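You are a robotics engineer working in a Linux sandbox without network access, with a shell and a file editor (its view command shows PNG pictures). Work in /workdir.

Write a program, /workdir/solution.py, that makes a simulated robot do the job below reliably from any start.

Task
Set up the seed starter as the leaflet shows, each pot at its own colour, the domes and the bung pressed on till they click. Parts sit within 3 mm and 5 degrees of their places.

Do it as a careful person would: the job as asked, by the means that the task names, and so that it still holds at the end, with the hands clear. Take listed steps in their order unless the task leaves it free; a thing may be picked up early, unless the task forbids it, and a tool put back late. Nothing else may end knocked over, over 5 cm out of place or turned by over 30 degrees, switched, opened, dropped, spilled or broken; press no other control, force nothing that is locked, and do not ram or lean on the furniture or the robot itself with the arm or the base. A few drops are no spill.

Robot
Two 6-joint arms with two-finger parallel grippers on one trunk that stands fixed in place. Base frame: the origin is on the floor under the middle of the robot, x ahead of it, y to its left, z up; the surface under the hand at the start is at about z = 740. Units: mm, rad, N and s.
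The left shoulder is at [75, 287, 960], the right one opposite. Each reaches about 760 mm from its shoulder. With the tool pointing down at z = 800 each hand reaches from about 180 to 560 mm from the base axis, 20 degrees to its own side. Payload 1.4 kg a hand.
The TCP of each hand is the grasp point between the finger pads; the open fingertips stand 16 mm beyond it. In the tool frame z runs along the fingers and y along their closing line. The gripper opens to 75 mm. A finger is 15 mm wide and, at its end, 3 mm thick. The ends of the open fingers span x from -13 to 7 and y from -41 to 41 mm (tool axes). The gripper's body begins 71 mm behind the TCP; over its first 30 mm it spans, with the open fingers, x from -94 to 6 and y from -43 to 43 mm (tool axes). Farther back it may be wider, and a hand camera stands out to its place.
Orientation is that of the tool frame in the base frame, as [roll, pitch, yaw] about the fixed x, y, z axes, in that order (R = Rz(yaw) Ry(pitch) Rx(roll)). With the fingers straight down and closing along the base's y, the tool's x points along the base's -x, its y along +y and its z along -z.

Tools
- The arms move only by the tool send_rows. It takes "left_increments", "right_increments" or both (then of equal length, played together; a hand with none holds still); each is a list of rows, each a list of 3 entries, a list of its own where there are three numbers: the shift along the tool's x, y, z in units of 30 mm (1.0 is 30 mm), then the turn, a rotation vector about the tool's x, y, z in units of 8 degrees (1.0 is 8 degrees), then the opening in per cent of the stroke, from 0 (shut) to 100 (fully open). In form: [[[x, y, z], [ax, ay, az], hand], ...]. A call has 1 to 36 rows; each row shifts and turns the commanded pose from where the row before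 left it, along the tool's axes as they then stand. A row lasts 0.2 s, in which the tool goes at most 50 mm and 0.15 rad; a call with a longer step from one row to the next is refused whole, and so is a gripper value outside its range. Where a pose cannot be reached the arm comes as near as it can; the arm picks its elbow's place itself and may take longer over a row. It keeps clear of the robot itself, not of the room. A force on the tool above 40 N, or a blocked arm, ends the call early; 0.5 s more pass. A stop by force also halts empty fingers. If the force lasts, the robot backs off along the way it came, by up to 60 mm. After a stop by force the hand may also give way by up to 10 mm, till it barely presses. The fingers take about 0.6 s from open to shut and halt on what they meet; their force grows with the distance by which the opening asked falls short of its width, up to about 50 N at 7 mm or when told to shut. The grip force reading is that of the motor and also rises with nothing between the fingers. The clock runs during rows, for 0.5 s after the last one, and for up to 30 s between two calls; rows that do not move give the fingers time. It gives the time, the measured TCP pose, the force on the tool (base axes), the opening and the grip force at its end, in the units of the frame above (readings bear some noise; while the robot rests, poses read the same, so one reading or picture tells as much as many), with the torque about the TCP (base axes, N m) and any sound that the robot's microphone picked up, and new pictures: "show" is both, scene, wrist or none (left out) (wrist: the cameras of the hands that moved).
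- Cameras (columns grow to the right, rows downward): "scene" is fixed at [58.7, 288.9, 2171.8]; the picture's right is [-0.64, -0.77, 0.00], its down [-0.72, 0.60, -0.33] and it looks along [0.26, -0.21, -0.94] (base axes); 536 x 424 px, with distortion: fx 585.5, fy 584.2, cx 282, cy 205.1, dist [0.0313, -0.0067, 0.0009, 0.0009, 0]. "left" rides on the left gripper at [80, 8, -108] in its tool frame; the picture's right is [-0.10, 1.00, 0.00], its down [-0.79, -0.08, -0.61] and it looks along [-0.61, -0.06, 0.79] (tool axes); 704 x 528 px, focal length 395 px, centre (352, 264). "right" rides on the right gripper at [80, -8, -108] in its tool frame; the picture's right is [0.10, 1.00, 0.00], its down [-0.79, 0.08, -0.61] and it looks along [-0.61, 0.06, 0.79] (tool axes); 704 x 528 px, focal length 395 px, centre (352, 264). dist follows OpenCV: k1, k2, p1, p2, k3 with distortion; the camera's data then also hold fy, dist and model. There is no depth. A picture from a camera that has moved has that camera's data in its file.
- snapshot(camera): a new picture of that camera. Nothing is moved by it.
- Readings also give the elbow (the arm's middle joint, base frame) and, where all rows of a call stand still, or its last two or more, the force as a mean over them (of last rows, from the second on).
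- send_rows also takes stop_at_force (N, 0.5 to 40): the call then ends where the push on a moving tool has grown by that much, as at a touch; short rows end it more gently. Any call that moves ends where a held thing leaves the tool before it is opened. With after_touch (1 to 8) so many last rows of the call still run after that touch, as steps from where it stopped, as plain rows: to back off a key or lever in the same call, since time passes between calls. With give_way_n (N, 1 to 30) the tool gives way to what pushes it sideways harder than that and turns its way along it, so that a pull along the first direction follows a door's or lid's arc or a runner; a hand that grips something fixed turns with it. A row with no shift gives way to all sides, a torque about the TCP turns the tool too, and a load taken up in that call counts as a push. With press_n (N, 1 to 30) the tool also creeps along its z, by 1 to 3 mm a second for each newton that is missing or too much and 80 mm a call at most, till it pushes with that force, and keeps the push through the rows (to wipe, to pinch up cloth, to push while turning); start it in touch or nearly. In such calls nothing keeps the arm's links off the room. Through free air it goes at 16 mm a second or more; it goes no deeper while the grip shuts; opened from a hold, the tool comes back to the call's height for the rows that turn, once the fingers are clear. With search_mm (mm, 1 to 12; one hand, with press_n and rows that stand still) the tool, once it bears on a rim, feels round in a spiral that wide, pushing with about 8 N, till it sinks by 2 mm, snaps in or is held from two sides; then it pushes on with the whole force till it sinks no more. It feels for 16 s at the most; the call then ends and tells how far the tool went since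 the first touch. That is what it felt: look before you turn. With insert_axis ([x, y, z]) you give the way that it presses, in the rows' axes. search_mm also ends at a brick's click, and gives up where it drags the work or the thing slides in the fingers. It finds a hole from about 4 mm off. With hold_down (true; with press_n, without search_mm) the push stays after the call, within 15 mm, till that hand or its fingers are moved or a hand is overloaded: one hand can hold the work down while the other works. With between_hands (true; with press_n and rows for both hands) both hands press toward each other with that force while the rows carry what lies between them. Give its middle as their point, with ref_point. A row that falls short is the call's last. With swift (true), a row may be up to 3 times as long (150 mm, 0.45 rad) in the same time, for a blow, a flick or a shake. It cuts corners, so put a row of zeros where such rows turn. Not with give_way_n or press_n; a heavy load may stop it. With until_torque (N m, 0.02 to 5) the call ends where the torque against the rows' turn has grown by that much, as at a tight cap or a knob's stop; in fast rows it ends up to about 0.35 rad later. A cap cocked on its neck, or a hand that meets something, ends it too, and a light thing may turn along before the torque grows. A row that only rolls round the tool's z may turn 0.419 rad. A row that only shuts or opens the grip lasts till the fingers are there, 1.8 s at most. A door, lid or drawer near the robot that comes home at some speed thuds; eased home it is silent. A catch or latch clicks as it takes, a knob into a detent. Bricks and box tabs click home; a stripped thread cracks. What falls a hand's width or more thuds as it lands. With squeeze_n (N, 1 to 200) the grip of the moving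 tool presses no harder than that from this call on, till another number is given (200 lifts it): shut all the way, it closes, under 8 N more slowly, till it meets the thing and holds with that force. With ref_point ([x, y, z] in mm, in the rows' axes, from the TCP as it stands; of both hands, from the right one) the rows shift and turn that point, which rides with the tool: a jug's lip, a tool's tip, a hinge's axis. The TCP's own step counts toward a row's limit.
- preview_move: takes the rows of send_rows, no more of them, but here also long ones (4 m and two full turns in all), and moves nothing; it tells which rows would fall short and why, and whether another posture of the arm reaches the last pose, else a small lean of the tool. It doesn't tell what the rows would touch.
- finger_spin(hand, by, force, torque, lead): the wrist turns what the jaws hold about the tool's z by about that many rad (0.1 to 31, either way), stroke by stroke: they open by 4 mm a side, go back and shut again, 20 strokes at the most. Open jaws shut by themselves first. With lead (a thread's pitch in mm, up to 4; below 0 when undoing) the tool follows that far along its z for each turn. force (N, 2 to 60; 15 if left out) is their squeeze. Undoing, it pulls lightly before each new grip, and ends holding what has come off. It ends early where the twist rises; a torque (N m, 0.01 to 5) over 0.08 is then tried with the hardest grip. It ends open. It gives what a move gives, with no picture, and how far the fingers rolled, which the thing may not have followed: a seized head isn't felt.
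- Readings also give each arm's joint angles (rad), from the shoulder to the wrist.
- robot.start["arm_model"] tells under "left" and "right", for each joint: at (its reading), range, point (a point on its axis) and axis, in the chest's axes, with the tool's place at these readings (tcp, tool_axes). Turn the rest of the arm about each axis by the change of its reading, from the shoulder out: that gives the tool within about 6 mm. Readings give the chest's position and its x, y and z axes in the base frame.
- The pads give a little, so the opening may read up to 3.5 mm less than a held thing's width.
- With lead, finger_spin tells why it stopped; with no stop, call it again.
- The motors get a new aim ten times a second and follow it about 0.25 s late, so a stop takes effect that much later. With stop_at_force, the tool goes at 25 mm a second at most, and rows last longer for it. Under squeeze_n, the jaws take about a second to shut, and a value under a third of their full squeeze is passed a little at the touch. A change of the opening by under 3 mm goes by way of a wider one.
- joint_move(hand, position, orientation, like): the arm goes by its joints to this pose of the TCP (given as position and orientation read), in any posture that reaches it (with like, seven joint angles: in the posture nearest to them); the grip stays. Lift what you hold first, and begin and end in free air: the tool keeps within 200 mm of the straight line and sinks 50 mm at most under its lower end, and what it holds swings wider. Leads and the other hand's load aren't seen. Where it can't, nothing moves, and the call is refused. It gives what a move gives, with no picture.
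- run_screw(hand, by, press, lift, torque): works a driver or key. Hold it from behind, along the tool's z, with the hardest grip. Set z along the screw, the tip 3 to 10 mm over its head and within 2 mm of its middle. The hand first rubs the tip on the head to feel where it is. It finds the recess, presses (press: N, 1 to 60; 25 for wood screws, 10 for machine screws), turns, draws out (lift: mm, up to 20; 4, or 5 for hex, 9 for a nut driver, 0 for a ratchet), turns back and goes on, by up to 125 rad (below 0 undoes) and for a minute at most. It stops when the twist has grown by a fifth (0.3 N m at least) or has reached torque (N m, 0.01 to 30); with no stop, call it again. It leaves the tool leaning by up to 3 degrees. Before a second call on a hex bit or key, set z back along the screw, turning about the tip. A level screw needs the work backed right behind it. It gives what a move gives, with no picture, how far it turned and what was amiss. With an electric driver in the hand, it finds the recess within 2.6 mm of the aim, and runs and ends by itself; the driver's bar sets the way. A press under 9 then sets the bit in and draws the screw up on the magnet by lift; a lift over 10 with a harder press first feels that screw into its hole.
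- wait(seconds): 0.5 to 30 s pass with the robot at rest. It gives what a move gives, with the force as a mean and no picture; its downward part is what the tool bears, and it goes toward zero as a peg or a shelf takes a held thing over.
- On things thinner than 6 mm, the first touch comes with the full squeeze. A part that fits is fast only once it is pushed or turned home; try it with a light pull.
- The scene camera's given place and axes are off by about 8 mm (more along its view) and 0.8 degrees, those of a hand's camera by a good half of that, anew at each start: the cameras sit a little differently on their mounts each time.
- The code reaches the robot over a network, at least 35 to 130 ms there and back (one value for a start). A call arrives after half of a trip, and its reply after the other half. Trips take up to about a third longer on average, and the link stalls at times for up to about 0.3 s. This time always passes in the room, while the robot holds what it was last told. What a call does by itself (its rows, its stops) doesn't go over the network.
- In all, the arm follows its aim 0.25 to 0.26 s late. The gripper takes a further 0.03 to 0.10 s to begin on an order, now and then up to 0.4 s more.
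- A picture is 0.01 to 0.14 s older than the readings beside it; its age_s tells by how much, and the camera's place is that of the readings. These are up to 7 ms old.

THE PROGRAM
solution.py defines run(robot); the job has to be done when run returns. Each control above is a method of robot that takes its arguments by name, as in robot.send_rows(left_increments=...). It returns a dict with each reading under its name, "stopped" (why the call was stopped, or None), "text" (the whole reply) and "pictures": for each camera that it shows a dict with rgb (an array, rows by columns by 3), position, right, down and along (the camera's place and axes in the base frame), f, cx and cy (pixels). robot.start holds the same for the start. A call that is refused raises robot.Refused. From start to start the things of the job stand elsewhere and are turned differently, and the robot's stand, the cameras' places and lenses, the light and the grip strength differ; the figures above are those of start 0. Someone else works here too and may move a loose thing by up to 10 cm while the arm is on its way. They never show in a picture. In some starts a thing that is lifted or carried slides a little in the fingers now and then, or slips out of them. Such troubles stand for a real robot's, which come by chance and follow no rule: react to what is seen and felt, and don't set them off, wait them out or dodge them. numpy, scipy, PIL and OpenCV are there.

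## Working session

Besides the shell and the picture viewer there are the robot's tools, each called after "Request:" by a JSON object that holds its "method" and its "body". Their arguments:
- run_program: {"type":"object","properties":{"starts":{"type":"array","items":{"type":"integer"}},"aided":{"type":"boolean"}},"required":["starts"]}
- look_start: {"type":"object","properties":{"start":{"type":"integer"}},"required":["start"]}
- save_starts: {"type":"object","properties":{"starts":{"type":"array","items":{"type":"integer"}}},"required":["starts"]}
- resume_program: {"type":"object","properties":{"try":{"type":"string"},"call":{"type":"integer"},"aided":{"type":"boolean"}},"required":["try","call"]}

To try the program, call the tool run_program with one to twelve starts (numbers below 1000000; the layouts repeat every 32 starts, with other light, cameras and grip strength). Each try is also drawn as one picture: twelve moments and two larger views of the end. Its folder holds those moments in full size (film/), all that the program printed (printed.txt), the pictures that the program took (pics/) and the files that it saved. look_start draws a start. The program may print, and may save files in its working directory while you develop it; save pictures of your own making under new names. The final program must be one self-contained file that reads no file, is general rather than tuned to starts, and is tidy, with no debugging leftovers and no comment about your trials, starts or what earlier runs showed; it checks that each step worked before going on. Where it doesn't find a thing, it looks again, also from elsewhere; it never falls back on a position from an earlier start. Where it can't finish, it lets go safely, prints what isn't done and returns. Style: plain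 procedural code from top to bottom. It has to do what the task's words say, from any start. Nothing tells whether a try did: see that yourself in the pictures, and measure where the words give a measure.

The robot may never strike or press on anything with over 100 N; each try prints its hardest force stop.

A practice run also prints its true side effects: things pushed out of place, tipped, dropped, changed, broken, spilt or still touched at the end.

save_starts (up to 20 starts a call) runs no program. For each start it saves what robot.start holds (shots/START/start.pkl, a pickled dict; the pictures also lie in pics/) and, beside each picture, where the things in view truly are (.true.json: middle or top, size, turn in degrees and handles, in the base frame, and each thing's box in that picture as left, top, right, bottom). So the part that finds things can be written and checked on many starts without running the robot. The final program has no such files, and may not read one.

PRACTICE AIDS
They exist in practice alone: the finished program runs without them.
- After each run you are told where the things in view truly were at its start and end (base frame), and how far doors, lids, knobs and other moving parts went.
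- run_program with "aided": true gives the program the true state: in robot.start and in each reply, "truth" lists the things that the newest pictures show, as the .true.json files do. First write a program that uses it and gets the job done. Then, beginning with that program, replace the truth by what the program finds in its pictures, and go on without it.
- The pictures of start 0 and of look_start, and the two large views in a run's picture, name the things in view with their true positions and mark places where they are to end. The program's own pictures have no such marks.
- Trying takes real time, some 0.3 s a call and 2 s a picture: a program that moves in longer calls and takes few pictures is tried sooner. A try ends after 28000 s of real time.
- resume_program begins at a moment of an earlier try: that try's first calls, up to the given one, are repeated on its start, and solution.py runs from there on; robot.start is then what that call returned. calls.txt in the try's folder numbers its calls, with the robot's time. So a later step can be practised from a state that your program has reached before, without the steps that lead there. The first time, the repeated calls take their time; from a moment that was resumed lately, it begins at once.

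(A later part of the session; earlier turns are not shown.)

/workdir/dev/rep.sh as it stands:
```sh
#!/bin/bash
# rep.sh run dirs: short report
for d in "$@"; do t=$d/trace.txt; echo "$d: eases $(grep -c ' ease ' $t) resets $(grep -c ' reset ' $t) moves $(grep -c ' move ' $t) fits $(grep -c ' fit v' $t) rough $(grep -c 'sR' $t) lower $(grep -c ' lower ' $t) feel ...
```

```bash
cd /workdir; cat src/30_motion.py src/35_look.py
```

```text
# ---------------------------------------------------------------- moving


def distance(a, b):
    """How far apart two poses are in mm, with a turn counted at a lever of 300 mm."""
    twist = twist_between(a, b)
    return max(norm(twist[:3]), 300 * norm(twist[3:]))


def line(a, b, pace):
    """Poses evenly spaced on the way from a to b."""
    count = max(1, int(np.ceil(distance(a, b) / pace)))
    return [twisted(a, twist_between(a, b) * (i + 1) / count, a[:3, 3]) for i in range(count)]


def reset_aim(world, hand):
    """Make the commanded pose a known one: the pose that is read."""
    name, reply, robot = hand["name"], world["reply"], world["robot"]
    hand["aim"] = hand["reading"]
    try:
        take_reply(world, robot.joint_move(hand=name, position=reply[name + "_position"], like=reply[name + "_joint angles"],
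                                           orientation=reply[name + "_orientation"]))
    except robot.Refused:
        pass


def send(world, hand, aims, **options):
    """Send the rows that take the commanded pose through these poses. Says whether they all ran.
    The robot takes rows to 0.1 mm and 0.01 degrees, and so does the record of the commanded pose."""
    rows, ends, before = [], [], hand["aim"]
    for aim in aims:
        for end in line(before, aim, 44):
            step = inv(before) @ end
            shift, swing = step[:3, 3].round(1), np.degrees(turn_of(step[:3, :3])).round(2)
            before = before @ pose(shift, turn(np.radians(swing)))
            rows.append([(shift / 30).tolist(), (swing / 8).tolist(), hand["grip"]])
            ends.append(before)
    for first in range(0, len(rows), 36):
        reply = world["robot"].send_rows(**{hand["name"] + "_increments": rows[first:first + 36]}, **options)
        take_reply(world, reply)
        hand["aim"] = ends[first:first + 36][-1]
        if reply["stopped"] or "commanded pose" in reply["text"] or "out of reach" in reply["text"]:
            reset_aim(world, hand)
            return False
    return True


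def send_angles(world, hand, path, **options):
    """Send the joints along a path, with as much lift as keeps the arm from sagging under its load."""
    arm, part = hand["arm"], held_by(world, hand)
    load = 1.45 if part and part["kind"] == "deck" else 0.45
    path = np.array(path) + load * read_tool(arm, path[-1])[1][2] / STIFFNESS
    return send(world, hand, [read_tool(arm, angles)[0] for angles in np.clip(path, arm["low"] - 0.04, arm["high"] + 0.04)],
                **options)


def send_to_goal(world, hand, path, goal):
    """Send the joints along a path that should leave them at a goal. If it does not, the robot may have
    held the commanded pose back, so that is made known again."""
    check(send_angles(world, hand, path), f"the {hand['name']} arm was stopped on its way")
    if norm((hand["angles"] - goal) / JERK) > 4:
        reset_aim(world, hand)


def friction(hand):
    """How far each joint trails its aim while it turns. At the shoulder this grows with the reach."""
    return FRICTION_LAG * [1, 0.4 - 0.6 * hand["model"][1][2, 1] / 500, 1, 1, 1, 1]


def move(world, hand, targets, pace=30):
    """Move the tool along straight lines through true poses, and slow down at the end.
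    Each joint is led by as much as its friction makes it trail."""
    path, places = [hand["angles"]], [hand["pose"]]
    for target in targets:
        places += line(places[-1], target, pace)
    places[-2:] = [*line(places[max(-3, -len(places))], places[-2], 16), *line(places[-2], places[-1], 8)]
    for place in places[1:]:
        path.append(solve_angles(hand["arm"], true_tool, place @ inv(hand["local"]), path[-1])[0])
    way, aims = np.zeros(6), []
    for last, angles in zip(path, path[1:]):
        moving = (abs(angles - last) > 1e-4) & (abs(np.array(path) - last).max(0) > FRICTION_LAG / 4)
        way = np.where(moving, np.sign(angles - last), way)
        aims += [point + way * friction(hand) for point in ([angles] if aims else [last, angles])]
    send_to_goal(world, hand, aims, path[-1])


def ease(world, hand, thing, target, weights):
    """A short, exact move of the hand or of a thing in it. The weights tell how much each part of the twist
    matters. Joints stick and slip, so only those turn that gain more than their jerks lose."""
    arm, start = hand["arm"], hand["angles"]
    offset = inv(hand["model"][0]) @ thing["pose"]

    def improve(angles, used):
        tool, slopes = true_tool(arm, angles)[:2] if angles is not start else hand["model"][:2]
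        place = tool @ offset
        slopes = weights @ slopes_at(tool, slopes, place[:3, 3]) * used
        miss = weights @ twist_between(place, target)
        step = joint_step(slopes, miss, (np.minimum(arm["low"], start) - angles) * used,
                          (np.maximum(arm["high"], start) - angles) * used)
        jerks = norm(slopes, axis=0) * np.maximum(JERK, 2 * JERK - abs(step))
        return norm(miss - slopes @ step) ** 2 + jerks @ jerks, angles + step, used

    _, goal, used = min((improve(start, np.array(used)) for used in product((0, 1), repeat=6)), key=lambda option: option[0])
    if not used.any():
        return
    goal = improve(improve(goal, used)[1], used)[1]
    way = np.sign(goal - start)
    count = int(np.clip(distance(hand["model"][0], true_tool(arm, goal)[0]) / 3, 3, 14))
    aims = [start + way * friction(hand) + (goal - start) * i / count for i in range(count + 1)]
    send_to_goal(world, hand, aims, goal)


def bring(world, hand, thing, target, weights, tolerance, tries=4):
    """Ease a thing to a target until it is there."""
    for _ in range(tries):
        if norm(weights @ twist_between(thing["pose"], target)) < tolerance:
            break
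        ease(world, hand, thing, target, weights)
    check(norm(weights @ twist_between(thing["pose"], target)) < 9, f"the {hand['name']} arm does not get where it should")


def press(world, hand, point, first, last):
    """Push straight down at a point that rides on the tool, with a force that grows from first to last."""
    give = -slopes_at(*hand["model"][:2], point)[2] / STIFFNESS
    forces = [*np.linspace(first, last, 2 + int(abs(last - first) / 2)), last, last]
    send_angles(world, hand, [hand["angles"] + give * force for force in forces])


def lower(world, hand, point, depth):
    """Lower a point that rides on the tool by the shoulder alone, so that no other joint jerks it aside."""
    fall = -SHOULDER / slopes_at(*hand["model"][:2], point)[2, 1]
    start = hand["angles"] + np.sign(fall) * friction(hand)
    send_angles(world, hand, [start + fall * step for step in np.linspace(0, depth, 2 + int(depth / 2))])


def feel_round(world, hand, point, centre, radius):
    """Bear down lightly on a point that rides on the tool, and let the wrist circle it about a centre."""
    slopes = slopes_at(*hand["model"][:2], point)
    start = hand["angles"] - 2.5 * slopes[2] / STIFFNESS - np.sign(slopes[2]) * SHOULDER * friction(hand)
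    sweep = np.linalg.pinv(slopes[:2] * [0, 0, 0, 1, 1, 0])
    miss = (centre - point)[:2]
    spots = [miss + unit(miss) * radius * part for part in (0, 0.3, 0.6)]
    for i in range(24):
        spots.append(miss + turn(UP * 0.7 * i)[:2, :2] @ unit(miss) * radius * (0.7 + 0.3 * min(i / 9, 1)))
    send_angles(world, hand, [start + sweep @ spot for spot in [*spots, miss, miss]])


def relax(world, hand):
    """Take the strain out of the joints, so that the tool presses on nothing."""
    send_angles(world, hand, [hand["angles"]])


def set_grip(world, hand, opening, **options):
    hand["grip"] = float(np.clip(100 * opening / STROKE, 0, 100))
    send(world, hand, [hand["aim"]] * 2, **options)


def travel(world, hand, target):
    """Take an empty hand to a pose, over the top of everything."""
    height = max([BOARD + 80] + [part["pose"][2, 3] + SIZES[part["kind"]][2] for part in standing(world)]) + 45
    ends = [shifted(end, UP * max(height - end[2, 3], 0)) for end in (hand["pose"], target)]
    move(world, hand, [*ends, target])


def park(world, hand):
    rest = pose((270, 450 * hand["side"], 970), leaning(0.5 * hand["side"], 5))
    if distance(hand["pose"], rest) > 40:
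        travel(world, hand, rest)


def make_way(world, hand, target):
    """Park the other hand if it is near where this one is going."""
    if norm((other_hand(world, hand)["pose"] - target)[:2, 3]) < 220:
        park(world, other_hand(world, hand))


def other_hand(world, hand):
    return world["nodes"][HANDS[hand["side"] > 0]]


def nearer_hand(world, point):
    """The hand on whose side of the trough a point lies."""
    return world["nodes"]["left" if point[1] > world["nodes"]["trough"]["pose"][1, 3] else "right"]


# ---------------------------------------------------------------- looking

KIT = ("trough", "deck", *COLOURS, "bung", "block", "block", "block", "dome", "dome", "dome", "float")
WORK_AREA = (310, 730, -470, 570)


def take_view(world, hand=None):
    """A new picture from a hand's camera, or from the scene camera."""
    if hand is None:
        return view_from(world, world["nodes"]["scene camera"], world["robot"].snapshot(camera="scene")["pictures"]["scene"])
    send(world, hand, [hand["aim"]], show="wrist")
    return view_from(world, hand["camera"], world["reply"]["pictures"][hand["name"]])


def look(world, hand):
    """Take a picture with this hand and fit the parts to it, in groups that move together.
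    Loose parts that are lost, or are not where they were, are searched for."""
    view = take_view(world, hand)
    fit(world, view, [standing(world)] + [[part] for part in parts_of(world) if "arm" in root_of(part)])
    for part in loose(world):
        if part["lost"] or part["seen"] > 10 and part["support"] < 0.45:
            find_in(world, view, part)
    return view


def shows(part, support=0.5):
    """Whether the last picture showed the part where it is taken to be."""
    return not root_of(part)["lost"] and part["seen"] > 6 and part["support"] > support


def view_pose(point, heading, lean, away, below, aside=0.0):
    """A tool pose whose camera sees a point from some way off, some degrees below the picture's middle."""
    axes = leaning(heading + aside, lean)
    down = np.radians(52.3 - lean + below)
    eye = point - away * np.array([np.cos(heading) * np.cos(down), np.sin(heading) * np.cos(down), -np.sin(down)])
    return pose(eye - axes @ [80, 0, -108], axes)


def look_at(world, hand, point, swing=0.0, away=370):
    """Look at a point from above and from the hand's own side."""
    targets = [view_pose(point, heading_to(hand, point) + swing, lean, away, 14) for lean in range(15, 45, 5)]
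    target = next((target for target in targets if reachable(hand, target)), targets[-1])
    make_way(world, hand, target)
    travel(world, hand, target)
    return look(world, hand)


def learn_camera(world, hand):
    """Find how a hand's camera sits on its mount from the edges of the open fingers over the bare table."""
    for x, y in ((330, 130), (300, 220), (330, 60)):
        move(world, hand, [pose((x, y * hand["side"], 900), leaning(-0.5 * hand["side"], -10))])
        loosen(world, hand["camera"], (2, 2, 4, 0, 0, 0))
        fit(world, take_view(world, hand), [[finger] for finger in hand["fingers"]])
        if min(finger["support"] for finger in hand["fingers"]) > 0.7:
            break


def overlap(kind, place, other):
    """Whether a part of this kind at this pose would stand where another part is."""
    (small, small_place), (large, large_place) = sorted([(kind, place), (other["kind"], other["pose"])],
                                                        key=lambda pair: SIZES[pair[0]][1])
    offset = (inv(large_place) @ small_place)[:2, 3]
    return (abs(offset) < np.add(SIZES[large][:2], 0.4 * SIZES[small][0])).all()


def free_places(world, view, part, area):
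    """Where in an area a picture seems to show this part, clear of the others, the likeliest place first."""
    others = [other for other in standing(world) if root_of(other) is not part]
    return [place for score, place in search(world, view, part["kind"], area)
            if score > 0.2 and not any(overlap(part["kind"], place, other) for other in others)]


def suppose(world, part, place, across, up):
    set_node(world, part, None, place, (across, across, up, 0.1, 0.1, 5 if SIZES[part["kind"]][1] > 100 else 0))


def lose(world, part):
    set_node(world, part, None, upright([*part["pose"][:2, 3], BOARD]), np.zeros(6))
    part["lost"] = True


def find_in(world, view, part):
    """Search a hand's picture for a part: near where it was or, if it is lost, everywhere."""
    memory = remember(world)
    area = WORK_AREA if part["lost"] else np.repeat(part["pose"][:2, 3], 2) + [-140, 140, -140, 140]
    for place in free_places(world, view, part, area)[:3]:
        suppose(world, part, place, 10, 5)
        refine(world, view, [part])
        if shows(part, 0.62) and abs(part["pose"][2, 3] - (TABLE + BOARD) / 2) < 12:
            return
        restore(world, memory)


def search_spots(world, part, spots):
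    """Look at these spots (x, y, swing of the view) until a lost part is found."""
    for x, y, swing in spots:
        if part["lost"]:
            point = np.clip([x, y, BOARD + 20], [380, -400, 0], [660, 500, 1000])
            look_at(world, nearer_hand(world, point), point, swing)


def locate(world, part):
    """Find a lost part: where it was, from several sides; where the scene camera hints; or all over the table."""
    search_spots(world, part, [(*part["pose"][:2, 3], swing) for swing in (0, 0.45, -0.45)])
    if part["lost"]:
        for name in HANDS:
            park(world, world["nodes"][name])
        hints = free_places(world, take_view(world), part, WORK_AREA)[:2]
        search_spots(world, part, [(*place[:2, 3], 0) for place in hints])
        search_spots(world, part, [(x, y, 0) for y in (450, 250, 70, -130, -330) for x in (420, 600)])
    check(not part["lost"], f"the {part['kind']} is not to be found")


def survey(world):
    """Find the parts roughly in the scene camera's picture, then closely with each hand's camera."""
    view = take_view(world)
    for i, kind in enumerate(KIT):
        name = f"{kind} {KIT[:i + 1].count(kind)}" if KIT.count(kind) > 1 else kind
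        part = add_node(world, name, None, upright((500, 0, BOARD)), np.zeros(6), SHAPES[kind], kind)
        part["lost"] = True
        for place in free_places(world, view, part, WORK_AREA)[:1]:
            suppose(world, part, place, 50, 0.3)
    refine(world, view, parts_of(world), reaches=(3, 2.5, 2, 2, 2))
    unseen = loose(world)
    for name in HANDS:
        hand = world["nodes"][name]
        for y in (40 + 280 * hand["side"], 50 + 60 * hand["side"]):
            look_at(world, hand, np.array([520, y, BOARD + 20]))
            unseen = [part for part in unseen if not shows(part)]
        park(world, hand)
    for part in unseen:
        lose(world, part)
    for part in unseen:
        locate(world, part)


def read_labels(world):
    """The colour of the label behind each of the deck's pot holes."""
    deck = world["nodes"]["deck"]
    for swing in (0, 0.4, -0.4, 0.2):
        point = carry(deck["pose"], [0, 29, 15])
        view = look_at(world, nearer_hand(world, point), point, swing, 330)
        if not shows(deck):
            lose(world, deck)
            locate(world, deck)
            continue
        view["camera"], order = view["node"]["pose"], []
        for _, y in POT_HOLES:
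            points = carry(deck["pose"], [[45, y + across, z] for across in range(-22, 23, 4) for z in (11, 14, 20, 23)])
            shares = {colour: sample(colour_map(view, colour), project(view, points[None])[0]).mean() for colour in COLOURS}
            order += [colour for colour in COLOURS if shares[colour] > max(0.1, 0.7 * sum(shares.values()))]
        if sorted(order) == sorted(COLOURS):
            return order
    raise Trouble("the deck's labels cannot be read")
```

```bash
cd /workdir; cat src/40_handle.py src/50_main.py
```

```text
# ---------------------------------------------------------------- taking and placing

# For each kind: the spot that is taken, at the height of the fingertips; the width there;
# the opening on the way there and on letting go; and the squeeze.
GRIPS = {kind: dict(zip(("spot", "width", "approach", "release", "squeeze"), values)) for kind, values in {
    "float": ((0, 0, 45), 7.8, 50, 30, 25), "deck": ((-8, -4, 0.3), 19, 42, 36, 200), "block": ((0, 0, 46.5), 41.6, 70, 58, 6),
    "dome": ((0, 0, 51.5), 15.6, 50, 40, 200), "bung": ((0, 0, 12.5), 23.2, 55, 36, 200),
    **{colour: ((0, 0, 37), 49.4, 75, 62, 20) for colour in COLOURS}}.items()}
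# For each kind: the heights over its seat at which it enters something, each with the miss allowed there.
GATES = {"float": ((RING_TOP - TROUGH_FLOOR, 1.3),), "block": ((POT_RIM - POT_FLOOR, 2.5),), "bung": ((8, 1.3),),
         "deck": ((TROUGH_FLOOR + 78 - DECK_SEAT, 2.0), (TROUGH_RIM - DECK_SEAT, 1.5)),
         "dome": ((POT_FLOOR + 57 - DOME_SEAT, 3.0), (POT_RIM - DOME_SEAT, 1.8)),
         **{colour: ((30, 2.5),) for colour in COLOURS}}
CLICKING = ("dome", "bung")
PAD = np.array([0.0, 0.0, 10.0])


def weights_for(kind, height):
    """How much a miss counts along x, y and z, and a turn about them, for a part of this kind."""
    return np.diag([1, 1, height, 130, 60, 110] if kind == "deck" else [1, 1, height, 35, 35, 12])


def grip_pose(kind, lean):
    """The pose of the tool on a part that it takes at this lean."""
    axes = leaning(0, lean)
    return pose(GRIPS[kind]["spot"] + UP * (axes @ (PAD - FINGER_CORNER))[2] - axes @ PAD, axes)


def bodies_of(world, without):
    """The solid bodies of the parts that stand, each with its part's pose."""
    return [(body, part["pose"]) for part in standing(world) if part is not without
            for body in part["shape"] if "planes" in body]


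def crowding(world, tool, opening, part):
    """How badly the gripper at this pose would crowd the other parts."""
    corners = np.array([[6, 0, 17], [6, 3, 17], [-8, 0, 15], [-8, 3, 15], [6, 8, -10], [-31, 8, -10], [-31, 0, -10],
                        [6, 23, -48], [-54, 23, -40], [-54, 0, -40]], float) + [0, opening / 2, 0]
    corners = np.vstack([corners, [[x, 48, -58] for x in (8, -40, -94)], [[x, 20, z] for x in (60, 100) for z in (-90, -125)]])
    corners = np.vstack([corners, (corners[2:] + corners[:-2]) / 2])
    points = carry(tool, np.vstack([corners, corners * [1, -1, 1]]))
    gaps = [(carry(inv(place), points) @ body["planes"][:, :3].T + body["planes"][:, 3]).max(1).min()
            for body, place in bodies_of(world, part) if body["reach"] < 120]
    return (np.maximum(10 - np.array(gaps), 0) ** 2).sum()


def best_yaw(world, hand, part, place, grip, opening, height):
    """The cost and the best turn of a part at a place for a hand that has it in this grip, or None if it is
    out of reach there or at that height above. The deck's turn is given."""
    direct = heading_to(hand, place[:3, 3])
    options = []
    for yaw in [yaw_of(place)] if part["kind"] == "deck" else direct + np.linspace(-0.6, 0.6, 9):
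        tool = upright(place[:3, 3], yaw) @ grip
        options.append((crowding(world, tool, opening, part) + 40 * (yaw - direct) ** 2, yaw, tool))
    for cost, yaw, tool in sorted(options, key=lambda option: option[0])[:3]:
        if reachable(hand, shifted(tool, UP * (height - place[2, 3]))) and reachable(hand, tool):
            return cost, yaw
    return None


def headroom(world, start, end, part):
    """The height at which a part's foot passes over everything on the straight way between two points."""
    tops = [BOARD, start[2], end[2]]
    for body, place in bodies_of(world, part):
        centre = carry(place, body["centre"])
        along = np.clip((centre - start)[:2] @ (end - start)[:2] / (norm((end - start)[:2]) ** 2 + 1), 0, 1)
        if norm((start + along * (end - start) - centre)[:2]) < body["reach"] + SIZES[part["kind"]][1] + 25:
            tops.append(centre[2] + (body["profile"][-1, 1] - body["profile"][0, 1]) / 2)
    return max(tops) + 24


def holds(world, hand, part):
    return -4.5 < hand["opening"] - GRIPS[part["kind"]]["width"] < 3 and world["reply"][hand["name"] + "_grip_force"] > 2


def has_helper(kind):
    """Whether the other hand's camera watches a part of this kind go in. Pots have room enough without."""
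    return kind not in COLOURS


def place_helper(world, helper, kind, seat):
    """Set the idle hand where its camera sees the seat from the side, or out of the way."""
    point = carry(seat, [0, -80 * (kind == "deck"), GATES[kind][-1][0]])
    target = view_pose(point, -0.9 * helper["side"], 35, 360, 19, -0.2 * helper["side"])
    if not has_helper(kind):
        park(world, helper)
    elif distance(helper["pose"], target) > 45:
        travel(world, helper, target)


def choose_grip(world, hand, part, seat):
    """The grip with the least lean that reaches both the part and its seat, and the part's turn for it."""
    kind, options = part["kind"], []
    height = headroom(world, part["pose"][:3, 3], seat[:3, 3], part)
    for lean in range(16, 62, 3):
        grip = grip_pose(kind, lean)
        there = best_yaw(world, hand, part, seat, grip, GRIPS[kind]["release"], height)
        here = there and best_yaw(world, hand, part, part["pose"], grip, GRIPS[kind]["approach"], height - 10)
        if here:
            options.append((here[0] + there[0] + 2 * lean, lean, here[1]))
            if here[0] + there[0] < 10 or len(options) > 3:
                break
    check(options, f"the {kind} is out of reach")
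    return min(options)[1:]


def look_at_held(world, hand, part, cameras):
    """Measure how the held part sits in the fingers and stands to the rest, with these hands' cameras."""
    check(holds(world, hand, part), f"the {part['kind']} has slipped out")
    flat, pivot = part["kind"] == "deck", GRIPS[part["kind"]]["spot"]
    loosen(world, part, (0.7, 0.5, 0.7, 1.5, 1.5, flat), pivot)
    for camera in cameras:
        view = look(world, camera)
        if camera is hand and not shows(part, 0.58):
            loosen(world, part, (4, 1, 4, 5, 10, 4 * flat), pivot)
            fit(world, view, [[part]])
            check(shows(part, 0.4), f"the {part['kind']} is not seen in the fingers")


def pick(world, hand, part, seat):
    """Take a part so that it can be put in its seat, and lift it."""
    kind, grip = part["kind"], GRIPS[part["kind"]]
    lean, yaw = choose_grip(world, hand, part, seat)

    def place():
        return upright(part["pose"][:3, 3], yaw_of(part["pose"]) if kind == "deck" else yaw)

    def target(rise):
        return shifted(place() @ grip_pose(kind, lean), UP * rise)

    def confirm():
        before = part["pose"]
        look(world, hand)
        if not shows(part):
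            lose(world, part)
        check(shows(part) and distance(upright(before[:3, 3]), upright(part["pose"][:3, 3])) < 15,
              f"the {kind} is not where it was")

    top = max(SIZES[kind][2] - grip["spot"][2], 10) * (kind != "deck")
    hand["grip"] = 100 * grip["approach"] / STROKE
    make_way(world, hand, target(0))
    travel(world, hand, target(top + 50))
    if part["parent"] is None:
        place_helper(world, other_hand(world, hand), kind, seat)
    confirm()
    move(world, hand, [target(top + 18)], pace=15)
    confirm()
    bring(world, hand, hand, target(top + 8), weights_for(kind, 0.1), 3)
    bring(world, hand, hand, target(0), weights_for(kind, 0.8), 1.8)
    confirm()
    bring(world, hand, hand, target(0), weights_for(kind, 0.8), 1.8)
    relax(world, hand)
    set_grip(world, hand, 0, squeeze_n=grip["squeeze"])
    check(holds(world, hand, part), f"the fingers missed the {kind}")
    part.update(home=place() if part["parent"] is None else part["home"], clicks=world["clicks"])
    set_node(world, part, hand, place(), (1.2, 2, 0.7, 1, 1, 2 * (kind == "deck")))
    move(world, hand, [shifted(hand["pose"], UP * 30)], pace=8)
    look_at_held(world, hand, part, [hand])


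def carry_over(world, hand, part, goal):
    """Carry the held part upright over everything to above a pose. Gives the part's turn there."""
    height = headroom(world, part["pose"][:3, 3], goal[:3, 3], part)
    best = best_yaw(world, hand, part, goal, inv(part["local"]), GRIPS[part["kind"]]["release"], height)
    yaw = best[1] if best else yaw_of(goal) if part["kind"] == "deck" else heading_to(hand, goal[:3, 3])
    ends = [upright([*part["pose"][:2, 3], height], yaw_of(part["pose"])), upright([*goal[:2, 3], height], yaw)]
    move(world, hand, [end @ inv(part["local"]) for end in ends], pace=22)
    return yaw


def insert(world, hand, part, holder, spot):
    """Carry the held part over its seat and let it down into it, all the way."""
    kind = part["kind"]
    cameras = [hand, other_hand(world, hand)] if has_helper(kind) else [hand]

    def target(rise):
        place = holder["pose"] @ pose(spot + UP * rise)
        return place if kind == "deck" else upright(place[:3, 3], yaw)

    def rise():
        return (part["pose"] - target(0))[2, 3]

    def line_up(gate, tolerance):
        """Set the part a little over the gate, on the arc along which the shoulder will lower it."""
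        arc = slopes_at(*hand["model"][:2], target(gate)[:3, 3])[:, 1]
        weights = weights_for(kind, 0.22) @ (np.eye(6) - np.outer(arc / arc[2] - np.eye(6)[2], np.eye(6)[2]))
        bring(world, hand, part, twisted(target(gate - 1), 8 * arc / arc[2], target(gate)[:3, 3]), weights, tolerance)

    def enters(gate):
        lower(world, hand, part["pose"][:3, 3], max(rise() - gate, 0) + 5)
        for radius in (5, 8):
            if rise() > gate - 3:
                feel_round(world, hand, part["pose"][:3, 3], target(0)[:3, 3], radius)
        return rise() < gate - 3 or kind == "bung"

    yaw = carry_over(world, hand, part, holder["pose"] @ pose(spot))
    look_at_held(world, hand, part, cameras)
    for gate, allowed in GATES[kind]:
        for attempt in range(4):
            if rise() > gate + 35:
                move(world, hand, [target(gate + 20) @ inv(part["local"])], pace=12)
            if attempt:
                ease(world, hand, part, shifted(part["pose"], UP * 8), weights_for(kind, 1))
            line_up(gate, allowed + 1)
            if attempt or allowed < 2.5:
                look_at_held(world, hand, part, cameras)
            line_up(gate, allowed)
            if enters(gate):
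                break
        else:
            raise Trouble(f"the {kind} does not go in")
    for _ in range(4):
        if rise() > 1.5:
            ease(world, hand, part, target(max(rise() - 22, -2)), weights_for(kind, 0.5))
    if kind in CLICKING:
        press_home(world, hand, part)
    else:
        look_at_held(world, hand, part, cameras)
        check(seat_miss(part, holder, spot) < 5.5, f"the {kind} is not down in its seat")


def press_home(world, hand, part):
    """Press the held part down, harder and harder until a click is heard."""
    force = 0
    while force < 22 and (world["clicks"] == part["clicks"] or not force):
        check(holds(world, hand, part), f"the {part['kind']} has slipped out")
        press(world, hand, part["pose"][:3, 3], force, force + 4)
        force += 4
    press(world, hand, part["pose"][:3, 3], force, 0)
    check(world["clicks"] > part["clicks"], f"the {part['kind']} did not click")


def let_go(world, hand, part, holder, place):
    """Open the fingers on a part that stands at a place, and lift them clear of it."""
    kind = part["kind"]
    relax(world, hand)
    set_grip(world, hand, GRIPS[kind]["release"])
    set_node(world, part, holder, place if kind == "deck" else upright(place[:3, 3], yaw_of(part["pose"])),
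             (1.5, 1.5, 2, 2, 2, kind == "deck"))
    ease(world, hand, hand, shifted(hand["pose"], UP * 20), weights_for(kind, 0.3))
    move(world, hand, [shifted(hand["pose"], UP * 25)], pace=15)


def seat_miss(part, holder, spot):
    """How far the part is from its seat, at the worst corner on the level where it enters."""
    kind, offset = part["kind"], inv(holder["pose"] @ pose(spot)) @ part["pose"]
    corners = np.array(list(product((-1, 1), (-1, 1), (0,)))) * SIZES[kind] + UP * GATES[kind][-1][0]
    wanted = corners if kind == "deck" else carry(upright((0, 0, 0), yaw_of(offset)), corners)
    return norm(carry(offset, corners) - wanted, axis=1).max()


def check_seated(world, hand, part, holder, spot):
    """Look whether a part that was let go sits in its seat: with this hand, with the other, then from farther off."""
    for i, camera in enumerate([hand, other_hand(world, hand)] * has_helper(part["kind"]) + [hand] * 2):
        if i > 1 or i and camera is hand:
            loosen(world, part, (3, 3, 5, 5, 5, 2 * (part["kind"] == "deck")))
            look_at(world, hand, part["pose"][:3, 3] + UP * 30, 0.3 * (-1) ** i, 300)
        else:
            look(world, camera)
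        if shows(part, 0.55) and seat_miss(part, holder, spot) < 4.5:
            return
    raise Trouble(f"the {part['kind']} does not sit right")


# ---------------------------------------------------------------- the job


def next_part(world, kind, holder):
    """The loose part of this kind that is nearest to where it is to go."""
    return min((part for part in loose(world) if part["kind"] == kind),
               key=lambda part: (part["lost"], norm((part["pose"] - holder["pose"])[:2, 3])))


def get_clear(world, hand, part):
    """After a trouble, keep hold of what is held; otherwise open the hand."""
    if part["parent"] is hand and holds(world, hand, part):
        return
    if part["parent"] is hand:
        lose(world, part)
    relax(world, hand)
    if hand["grip"] == 0:
        set_grip(world, hand, GRIPS[part["kind"]]["approach"])


def fit_part(world, kind, holder, spot):
    """Put one part of this kind in its seat on the holder, and see that it sits there."""
    part, spot = next_part(world, kind, holder), np.array(spot, float)
    hand = nearer_hand(world, part["pose"][:3, 3])
    for _ in range(7):
        try:
            if part["lost"]:
                locate(world, part)
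            if part["parent"] is not hand:
                hand = nearer_hand(world, part["pose"][:3, 3])
                pick(world, hand, part, holder["pose"] @ pose(spot))
            insert(world, hand, part, holder, spot)
            let_go(world, hand, part, holder, holder["pose"] @ pose(spot))
            under = holder
            while under is not None:
                loosen(world, under, (0.7, 0.7, 0.1, 0.1, 0.1, 0.2))
                under = under["parent"]
            if kind not in CLICKING:
                check_seated(world, hand, part, holder, spot)
            return
        except (Trouble, world["robot"].Refused) as trouble:
            print(f"Trying again: {trouble}.")
            get_clear(world, hand, part)
    raise Trouble(f"the {kind} could not be put in")


def put_back(world, hand, part):
    """Set a held part down where it was taken from."""
    yaw = carry_over(world, hand, part, part["home"])
    place = upright(part["home"][:3, 3], yaw)
    move(world, hand, [shifted(place, UP * 10) @ inv(part["local"])], pace=12)
    lower(world, hand, part["pose"][:3, 3], (part["pose"] - place)[2, 3] + 3)
    let_go(world, hand, part, None, place)


def withdraw(world, hand):
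    """Leave a hand empty and clear of everything."""
    part = held_by(world, hand)
    for step in [lambda: put_back(world, hand, part)] * bool(part) + [lambda: park(world, hand)] * 2:
        try:
            step()
        except (Trouble, world["robot"].Refused) as trouble:
            print(f"While withdrawing: {trouble}.")


def run(robot):
    world = make_world(robot)
    nodes, to_do = world["nodes"], ["float", "deck", "pots", "blocks", "domes", "bung"]
    try:
        for name in HANDS:
            reset_aim(world, nodes[name])
            learn_camera(world, nodes[name])
            park(world, nodes[name])
        survey(world)
        colours = read_labels(world)
        steps = {"float": [("float", "trough", (*STEM_HOLE, TROUGH_FLOOR))],
                 "deck": [("deck", "trough", (0, 0, DECK_SEAT))],
                 "pots": [(colour, "deck", (*hole, POT_SEAT)) for colour, hole in zip(colours, POT_HOLES)],
                 "blocks": [("block", colour, (0, 0, POT_FLOOR)) for colour in colours],
                 "domes": [("dome", colour, (0, 0, DOME_SEAT)) for colour in colours],
                 "bung": [("bung", "deck", (*FILLER_HOLE, BUNG_SEAT))]}
        while to_do:
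            for kind, holder, spot in steps[to_do[0]]:
                fit_part(world, kind, nodes[holder], spot)
            to_do.pop(0)
        print("The seed starter is set up.")
    except (Trouble, robot.Refused) as trouble:
        print(f"Stopped: {trouble}. Not done: {', '.join(to_do)}.")
    for name in HANDS:
        withdraw(world, nodes[name])
```

```bash
cd /workdir; cat dev/hooks.py dev/trace.py; dev/rep.sh runs/029* runs/030*; grep -n "find_in.*FOUND" runs/030_start1[79]/trace.txt
```

```text
# ================================================================ DEV HOOKS
import pickle, os, time, sys, builtins
_OUT = open("trace.txt", "a", buffering=1)
def print(*a):
    builtins.print(*a, file=_OUT)
    if str(a[0]).startswith(("Trying", "Stopped", "The seed", "While", "real time", "TRUTH")): builtins.print(DEV["calls"], *a)
np.set_printoptions(precision=1, suppress=True, linewidth=200)
DEV = {"calls": 0, "log": [], "t0": time.time(), "n": 0}
def draw_view(view, things, others, sc=1., reach=3):
    im = cv2.resize(np.clip(view['rgb'], 0, 255).astype(np.uint8)[..., ::-1], None, fx=sc, fy=sc, interpolation=cv2.INTER_CUBIC).copy()
    for t in things:
        e = outline(view, t, others if t["kind"] else []); d, s = find_edges(view, e, reach)
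        for p, dd, ss in zip(e['pixels'], d, s):
            c = (0, 0, 255) if ss < .12 else (0, 255, 0) if abs(dd) < 1 else (0, 255, 255)
            cv2.circle(im, tuple(((p + .5) * sc * 16 - 8).astype(int).tolist()), 14, c, -1, cv2.LINE_AA, 4)
    return im
class Spy:
    def __init__(s, robot): s.r = robot; s.start = robot.start; s.Refused = robot.Refused
    def __getattr__(s, name):
        f = getattr(s.r, name)
        def call(*a, **k):
            r = f(*a, **k); DEV["calls"] += 1
            DEV["log"].append((name, k, {q: v for q, v in r.items() if q not in ("pictures", "left", "right", "scene")}))
            if r.get("truth"): DEV["truth"] = r["truth"]; watch_truth()
            extra = [l for l in r.get("text", "").split("\n") if l and not l.startswith(("left_", "right_", "right joints", "left joints", "time_s", "chest", "Picture", "picture"))]
            if DEV.get("text") or r.get("stopped") or any(w in r.get("text", "").lower() for w in ("sound", "reach", "heard", "commanded")): print("   call", DEV["calls"], name, r.get("stopped"), extra)
            return r
        return call
def watch_truth():
    w = DEV.get("world")
    if not w: return
    T = DEV["truth"]; T = T.get("things", T) if isinstance(T, dict) else T
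    for t in T:
        k = TRUE_NAME.get(t["name"])
        if not k: continue
        d = min([norm(carry(p["pose"], [0, 0, SIZES[k][2] / 2]) - t["centre"]) for p in parts_of(w) if p["kind"] == k] + [999])
        held = any(p["kind"] == k and "arm" in root_of(p) for p in parts_of(w))
        key = (k, tuple(np.round(np.array(t["centre"]) / 8)))
        if (d > 20 or t["tilt"] > 15) and not held and DEV["calls"] > 22 and key not in DEV.setdefault("told", set()):
            DEV["told"].add(key); print("TRUTH", k, t["centre"], "tilt", t["tilt"], "yaw", t["yaw"], "off by %.0f" % d)
def save_world(world, tag):
    robot = world.pop("robot"); reply = world.pop("reply")
    pickle.dump((world, DEV["calls"]), open(f"w_{tag}.pkl", "wb")); world["robot"] = robot; world["reply"] = reply
    print("== checkpoint", tag, "call", DEV["calls"], "time", reply.get("time_s"), "real %.0f" % (time.time() - DEV["t0"]))
def load_world(robot, path):
    world, DEV["calls"] = pickle.load(open(path, "rb")); world["robot"] = robot; take_reply(world, robot.start)
    DEV["world"] = world
    for p in [n for n in world["nodes"].values() if n["kind"]]: p["shape"] = SHAPES[p["kind"]]
    return world
def dump_log(): pickle.dump(DEV["log"], open("log.pkl", "wb")); pickle.dump(DEV.get("eases"), open("eases.pkl", "wb"))
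_fit = fit
_refine = refine
def refine(*a, **k):
    DEV["refines"] = DEV.get("refines", 0) + 1; return _refine(*a, **k)
def fit(world, view, groups, *a, **k):
    DEV["refines"] = 0
    nodes = [n for g in groups for n in g]
    before = {n["name"]: inv(view["node"]["pose"]) @ n["pose"] for n in nodes}
    t = time.time()
    result = _fit(world, view, groups, *a, **k)
    DEV["n"] += 1
    view["camera"] = view["node"]["pose"]
    others = [world["nodes"][h] for h in HANDS] + [p for p in parts_of(world) if not p.get("lost")]
    scene = view["node"]["name"].startswith("scene")
    im = draw_view(view, nodes, others, 2. if scene else 1.5)
    name = f"v{DEV['calls']:03d}_{view['node']['name'][:5].strip()}"
    while os.path.exists(name + ".jpg"): name += "x"
    cv2.imwrite(name + ".jpg", im if scene else im[::-1, ::-1], [cv2.IMWRITE_JPEG_QUALITY, 88])
    print(f"  fit {name} {time.time()-t:.1f}s{'R' * (DEV['refines'] - 1)}", " ".join(f"{n['name']}:{n['support']:.2f}/{n['seen']:.0f}/{norm((inv(view['camera']) @ n['pose'] - before[n['name']])[:3, 3]):.1f}" for n in nodes if n["seen"] > 2 and (n["support"] < .6 or n["kind"] in ("trough", None) or n["parent"] is not None or DEV.get("all"))))
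    return result
TRUE_NAME = {'seed starter trough': 'trough', 'water level float': 'float', 'seed starter deck': 'deck', 'purple starter pot': 'purple', 'orange starter pot': 'orange', 'blue starter pot': 'blue', 'compost block': 'block', 'seedling dome': 'dome', 'filler bung': 'bung'}
def compare(world, parts=None):
    T = DEV.get("truth") or []
    if isinstance(T, dict): T = T.get("things", T)
    out = []
    for p in parts or parts_of(world):
        c = carry(p["pose"], [0, 0, SIZES[p["kind"]][2] / 2])
        m = [t for t in T if TRUE_NAME.get(t["name"]) == p["kind"]]
        if m:
            t = min(m, key=lambda t: norm(np.array(t["centre"]) - c))
            out.append(f"{p['name']} {c - t['centre']} tilt {lean_of(p['pose']):.1f}/{t['tilt']}" + (f" yaw {np.degrees(yaw_of(p['pose'])) - 90 - t['yaw']:.1f}" if p["kind"] in ("deck", "trough") else ""))
    print("  vs truth:", "; ".join(out))
def rel(a, b):
    m = inv(b["pose"] if isinstance(b, dict) else b) @ (a["pose"] if isinstance(a, dict) else a)
    return f"{m[:3,3].round(1)} rot {np.degrees(turn_of(m[:3,:3])).round(1)}"


def state(world, hand):
    r = world["reply"]; n = hand["name"]
    return f"F {r[n+'_force']} open {r[n+'_opening']} gf {r[n+'_grip_force']} elb {hand['angles'][2]:.2f}"
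def _tw(t): return f"{t[:3]} {np.degrees(t[3:])}"
_ease, _move, _press, _choose, _set_grip, _fit_part, _look_at_held, _seat_miss, _run, _survey, _insert, _find_in = ease, move, press, choose_grip, set_grip, fit_part, look_at_held, seat_miss, run, survey, insert, find_in
_send_angles = send_angles
def lags(hand): return solve_angles(hand["arm"], read_tool, hand["aim"], hand["angles"], slack=0.2)[0] - hand["angles"]
def send_angles(world, hand, path, **k):
    DEV["path"] = path; return _send_angles(world, hand, path, **k)
def ease(world, hand, thing, target, weights):
    q = hand["angles"].copy(); b = twist_between(target, thing["pose"]); DEV["path"] = None; w = friction(hand); l0 = lags(hand); _ease(world, hand, thing, target, weights)
    if DEV["path"] is None: return
    DEV.setdefault("eases", []).append(dict(hand=hand["name"], thing=thing["name"], q0=q, q1=hand["angles"].copy(), path=np.array(DEV["path"]), w=w, l0=l0, l1=lags(hand), J=hand["model"][1], before=b, after=twist_between(target, thing["pose"]), by=sys._getframe(1).f_code.co_name))
    print(f" {DEV['calls']} ease {thing['name']} {b[:3]} -> {_tw(twist_between(target, thing['pose']))} {''.join('+' if d > .0015 else '-' if d < -.0015 else '.' for d in hand['angles'] - q)} F {world['reply'][hand['name']+'_force']}")
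def move(world, hand, targets, *a, **k):
    r = _move(world, hand, targets, *a, **k)
    print(f" {DEV['calls']} move {hand['name']} {targets[-1][:3,3].round()} err {_tw(twist_between(targets[-1], hand['pose']))} elb {hand['angles'][2]:.2f}"); return r
def press(world, hand, point, a, b):
    r = _press(world, hand, point, a, b); print(f" {DEV['calls']} press {b} z {hand['pose'][2,3]:.1f}", state(world, hand)); return r
def choose_grip(world, hand, part, seat):
    t = time.time(); r = _choose(world, hand, part, seat); print(f" grip {part['name']} {hand['name']} lean {r[0]} yaw {r[1]:.2f} {time.time()-t:.1f}s"); return r
def set_grip(world, hand, opening, **k):
    z = hand["pose"][2, 3]; r = _set_grip(world, hand, opening, **k); print(f" {DEV['calls']} set_grip {opening}", state(world, hand), f"dz {hand['pose'][2, 3] - z:.1f}"); return r
def look_at_held(world, hand, part, cameras):
    before = part["local"].copy(); _look_at_held(world, hand, part, cameras); d = inv(before) @ part["local"]; s = GRIPS[part['kind']]["spot"]
    m = carry(d, s) - s; a = np.degrees(turn_of(d[:3,:3]))
    print(f"  held {part['name']} change {m} {a} open {hand['opening']}", "SLID" if norm(m) > 2.5 or norm(a) > 4 else "")
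def seat_miss(part, holder, spot):
    r = _seat_miss(part, holder, spot); print(f"  seat miss {r:.1f}", part["name"], rel(part, holder["pose"] @ pose(spot)), f"{part['support']:.2f}/{part['seen']:.0f}"); compare(DEV["world"], [part, holder]); return r
def find_in(world, view, part):
    t = time.time(); b = part["pose"][:3, 3], part["lost"], round(part["support"], 2), round(part["seen"]); _find_in(world, view, part)
    print(f"  find_in {part['name']} {time.time()-t:.1f}s", *b, "->", part["pose"][:3, 3], part["lost"], f"{part['support']:.2f}", "FOUND" if norm(b[0] - part["pose"][:3, 3]) > 0.01 else "")
def survey(world):
    DEV["world"] = world; _survey(world); compare(world)
def insert(world, hand, part, holder, spot):
    save_world(world, "held%d" % DEV["calls"]); _insert(world, hand, part, holder, spot)
def fit_part(world, kind, holder, spot):
    DEV["world"] = world; print("=====", kind, "on", holder["name"]); save_world(world, "at%d" % DEV["calls"]); _fit_part(world, kind, holder, spot)
def run(robot):
    try: _run(Spy(robot))
    finally: dump_log(); print("real time %.0f" % (time.time() - DEV["t0"]))
_reset_aim = reset_aim
def reset_aim(world, hand):
    l = lags(hand) * 1000 if "aim" in hand else ""; _reset_aim(world, hand); print(f" {DEV['calls']} reset {hand['name']}", l)
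_lower, _feel_round = lower, feel_round
def lower(world, hand, point, depth):
    q = hand["angles"].copy(); p = point.copy(); _lower(world, hand, point, depth)
    print(f" {DEV['calls']} lower {depth:.1f} moved {held_by(world, hand)['pose'][:3,3] - p} dq {(hand['angles'] - q) * 1000} F {world['reply'][hand['name']+'_force']}")
def feel_round(world, hand, point, centre, radius):
    p = point.copy(); _feel_round(world, hand, point, centre, radius)
    print(f" {DEV['calls']} feel {radius} {p - centre} -> {held_by(world, hand)['pose'][:3,3] - centre} F {world['reply'][hand['name']+'_force']}")
runs/029_start4: eases 84 resets 36 moves 92 fits 113 rough 30 lower 16 feel 3 slid 1 found 1 maxseat 2.8 3.5 
runs/029_start5: eases 106 resets 28 moves 96 fits 121 rough 29 lower 18 feel 8 slid 0 found 1 maxseat 3.9 5.8 
runs/029_start6: eases 93 resets 49 moves 97 fits 121 rough 34 lower 18 feel 9 slid 2 found 2 maxseat 4.5 7.0 
runs/029_start7: eases 94 resets 45 moves 93 fits 111 rough 24 lower 16 feel 3 slid 0 found 0 maxseat 2.4 2.4 
runs/029_start8: eases 81 resets 39 moves 95 fits 115 rough 28 lower 16 feel 2 slid 0 found 1 maxseat 2.4 3.0 
runs/029_start9: eases 87 resets 23 moves 92 fits 111 rough 24 lower 16 feel 3 slid 0 found 0 maxseat 2.7 3.6 
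runs/030_start10: eases 81 resets 49 moves 92 fits 111 rough 28 lower 16 feel 5 slid 0 found 0 maxseat 3.2 3.3 
runs/030_start11: eases 89 resets 27 moves 94 fits 111 rough 27 lower 16 feel 3 slid 1 found 0 maxseat 3.1 3.4 
runs/030_start12: eases 83 resets 18 moves 92 fits 111 rough 24 lower 16 feel 4 slid 0 found 0 maxseat 2.6 3.9 
runs/030_start13: eases 80 resets 22 moves 93 fits 111 rough 23 lower 16 feel 5 slid 0 found 1 maxseat 2.8 3.5 
runs/030_start14: eases 95 resets 29 moves 93 fits 111 rough 21 lower 16 feel 2 slid 0 found 0 maxseat 3.2 3.4 
runs/030_start15: eases 89 resets 22 moves 96 fits 113 rough 25 lower 16 feel 4 slid 0 found 1 maxseat 3.2 3.8 
runs/030_start16: eases 94 resets 23 moves 96 fits 116 rough 29 lower 17 feel 8 slid 0 found 1 maxseat 3.2 3.5 
runs/030_start17: eases 82 resets 27 moves 91 fits 111 rough 27 lower 16 feel 4 slid 1 found 3 maxseat 3.0 4.0 
runs/030_start18: eases 85 resets 46 moves 94 fits 111 rough 23 lower 16 feel 2 slid 0 found 2 maxseat 3.4 4.3 
runs/030_start19: eases 82 resets 26 moves 93 fits 111 rough 40 lower 16 feel 6 slid 0 found 2 maxseat 3.5 3.8 
runs/030_start17/trace.txt:15:  find_in dome 3 0.2s [500.   0. 748.] True 0.0 0 -> [ 615.8 -325.4  747.6] False 0.87 FOUND
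runs/030_start17/trace.txt:111:  find_in block 3 0.1s [ 532.4 -149.5  748.1] False 0.32 21 -> [450.1 -59.  747.2] False 0.86 FOUND
runs/030_start17/trace.txt:133:  find_in block 3 0.2s [450.  -58.7 747.1] False 0.0 69 -> [ 532.5 -149.9  747.9] False 0.66 FOUND
runs/030_start19/trace.txt:130:  find_in block 3 0.1s [ 537.3 -228.9  748. ] False 0.41 18 -> [ 541.3 -348.9  748. ] False 0.88 FOUND
runs/030_start19/trace.txt:281:  find_in block 3 0.1s [ 537.3 -318.4  747.9] False 0.01 64 -> [ 536.1 -233.3  748.7] False 0.88 FOUND
```

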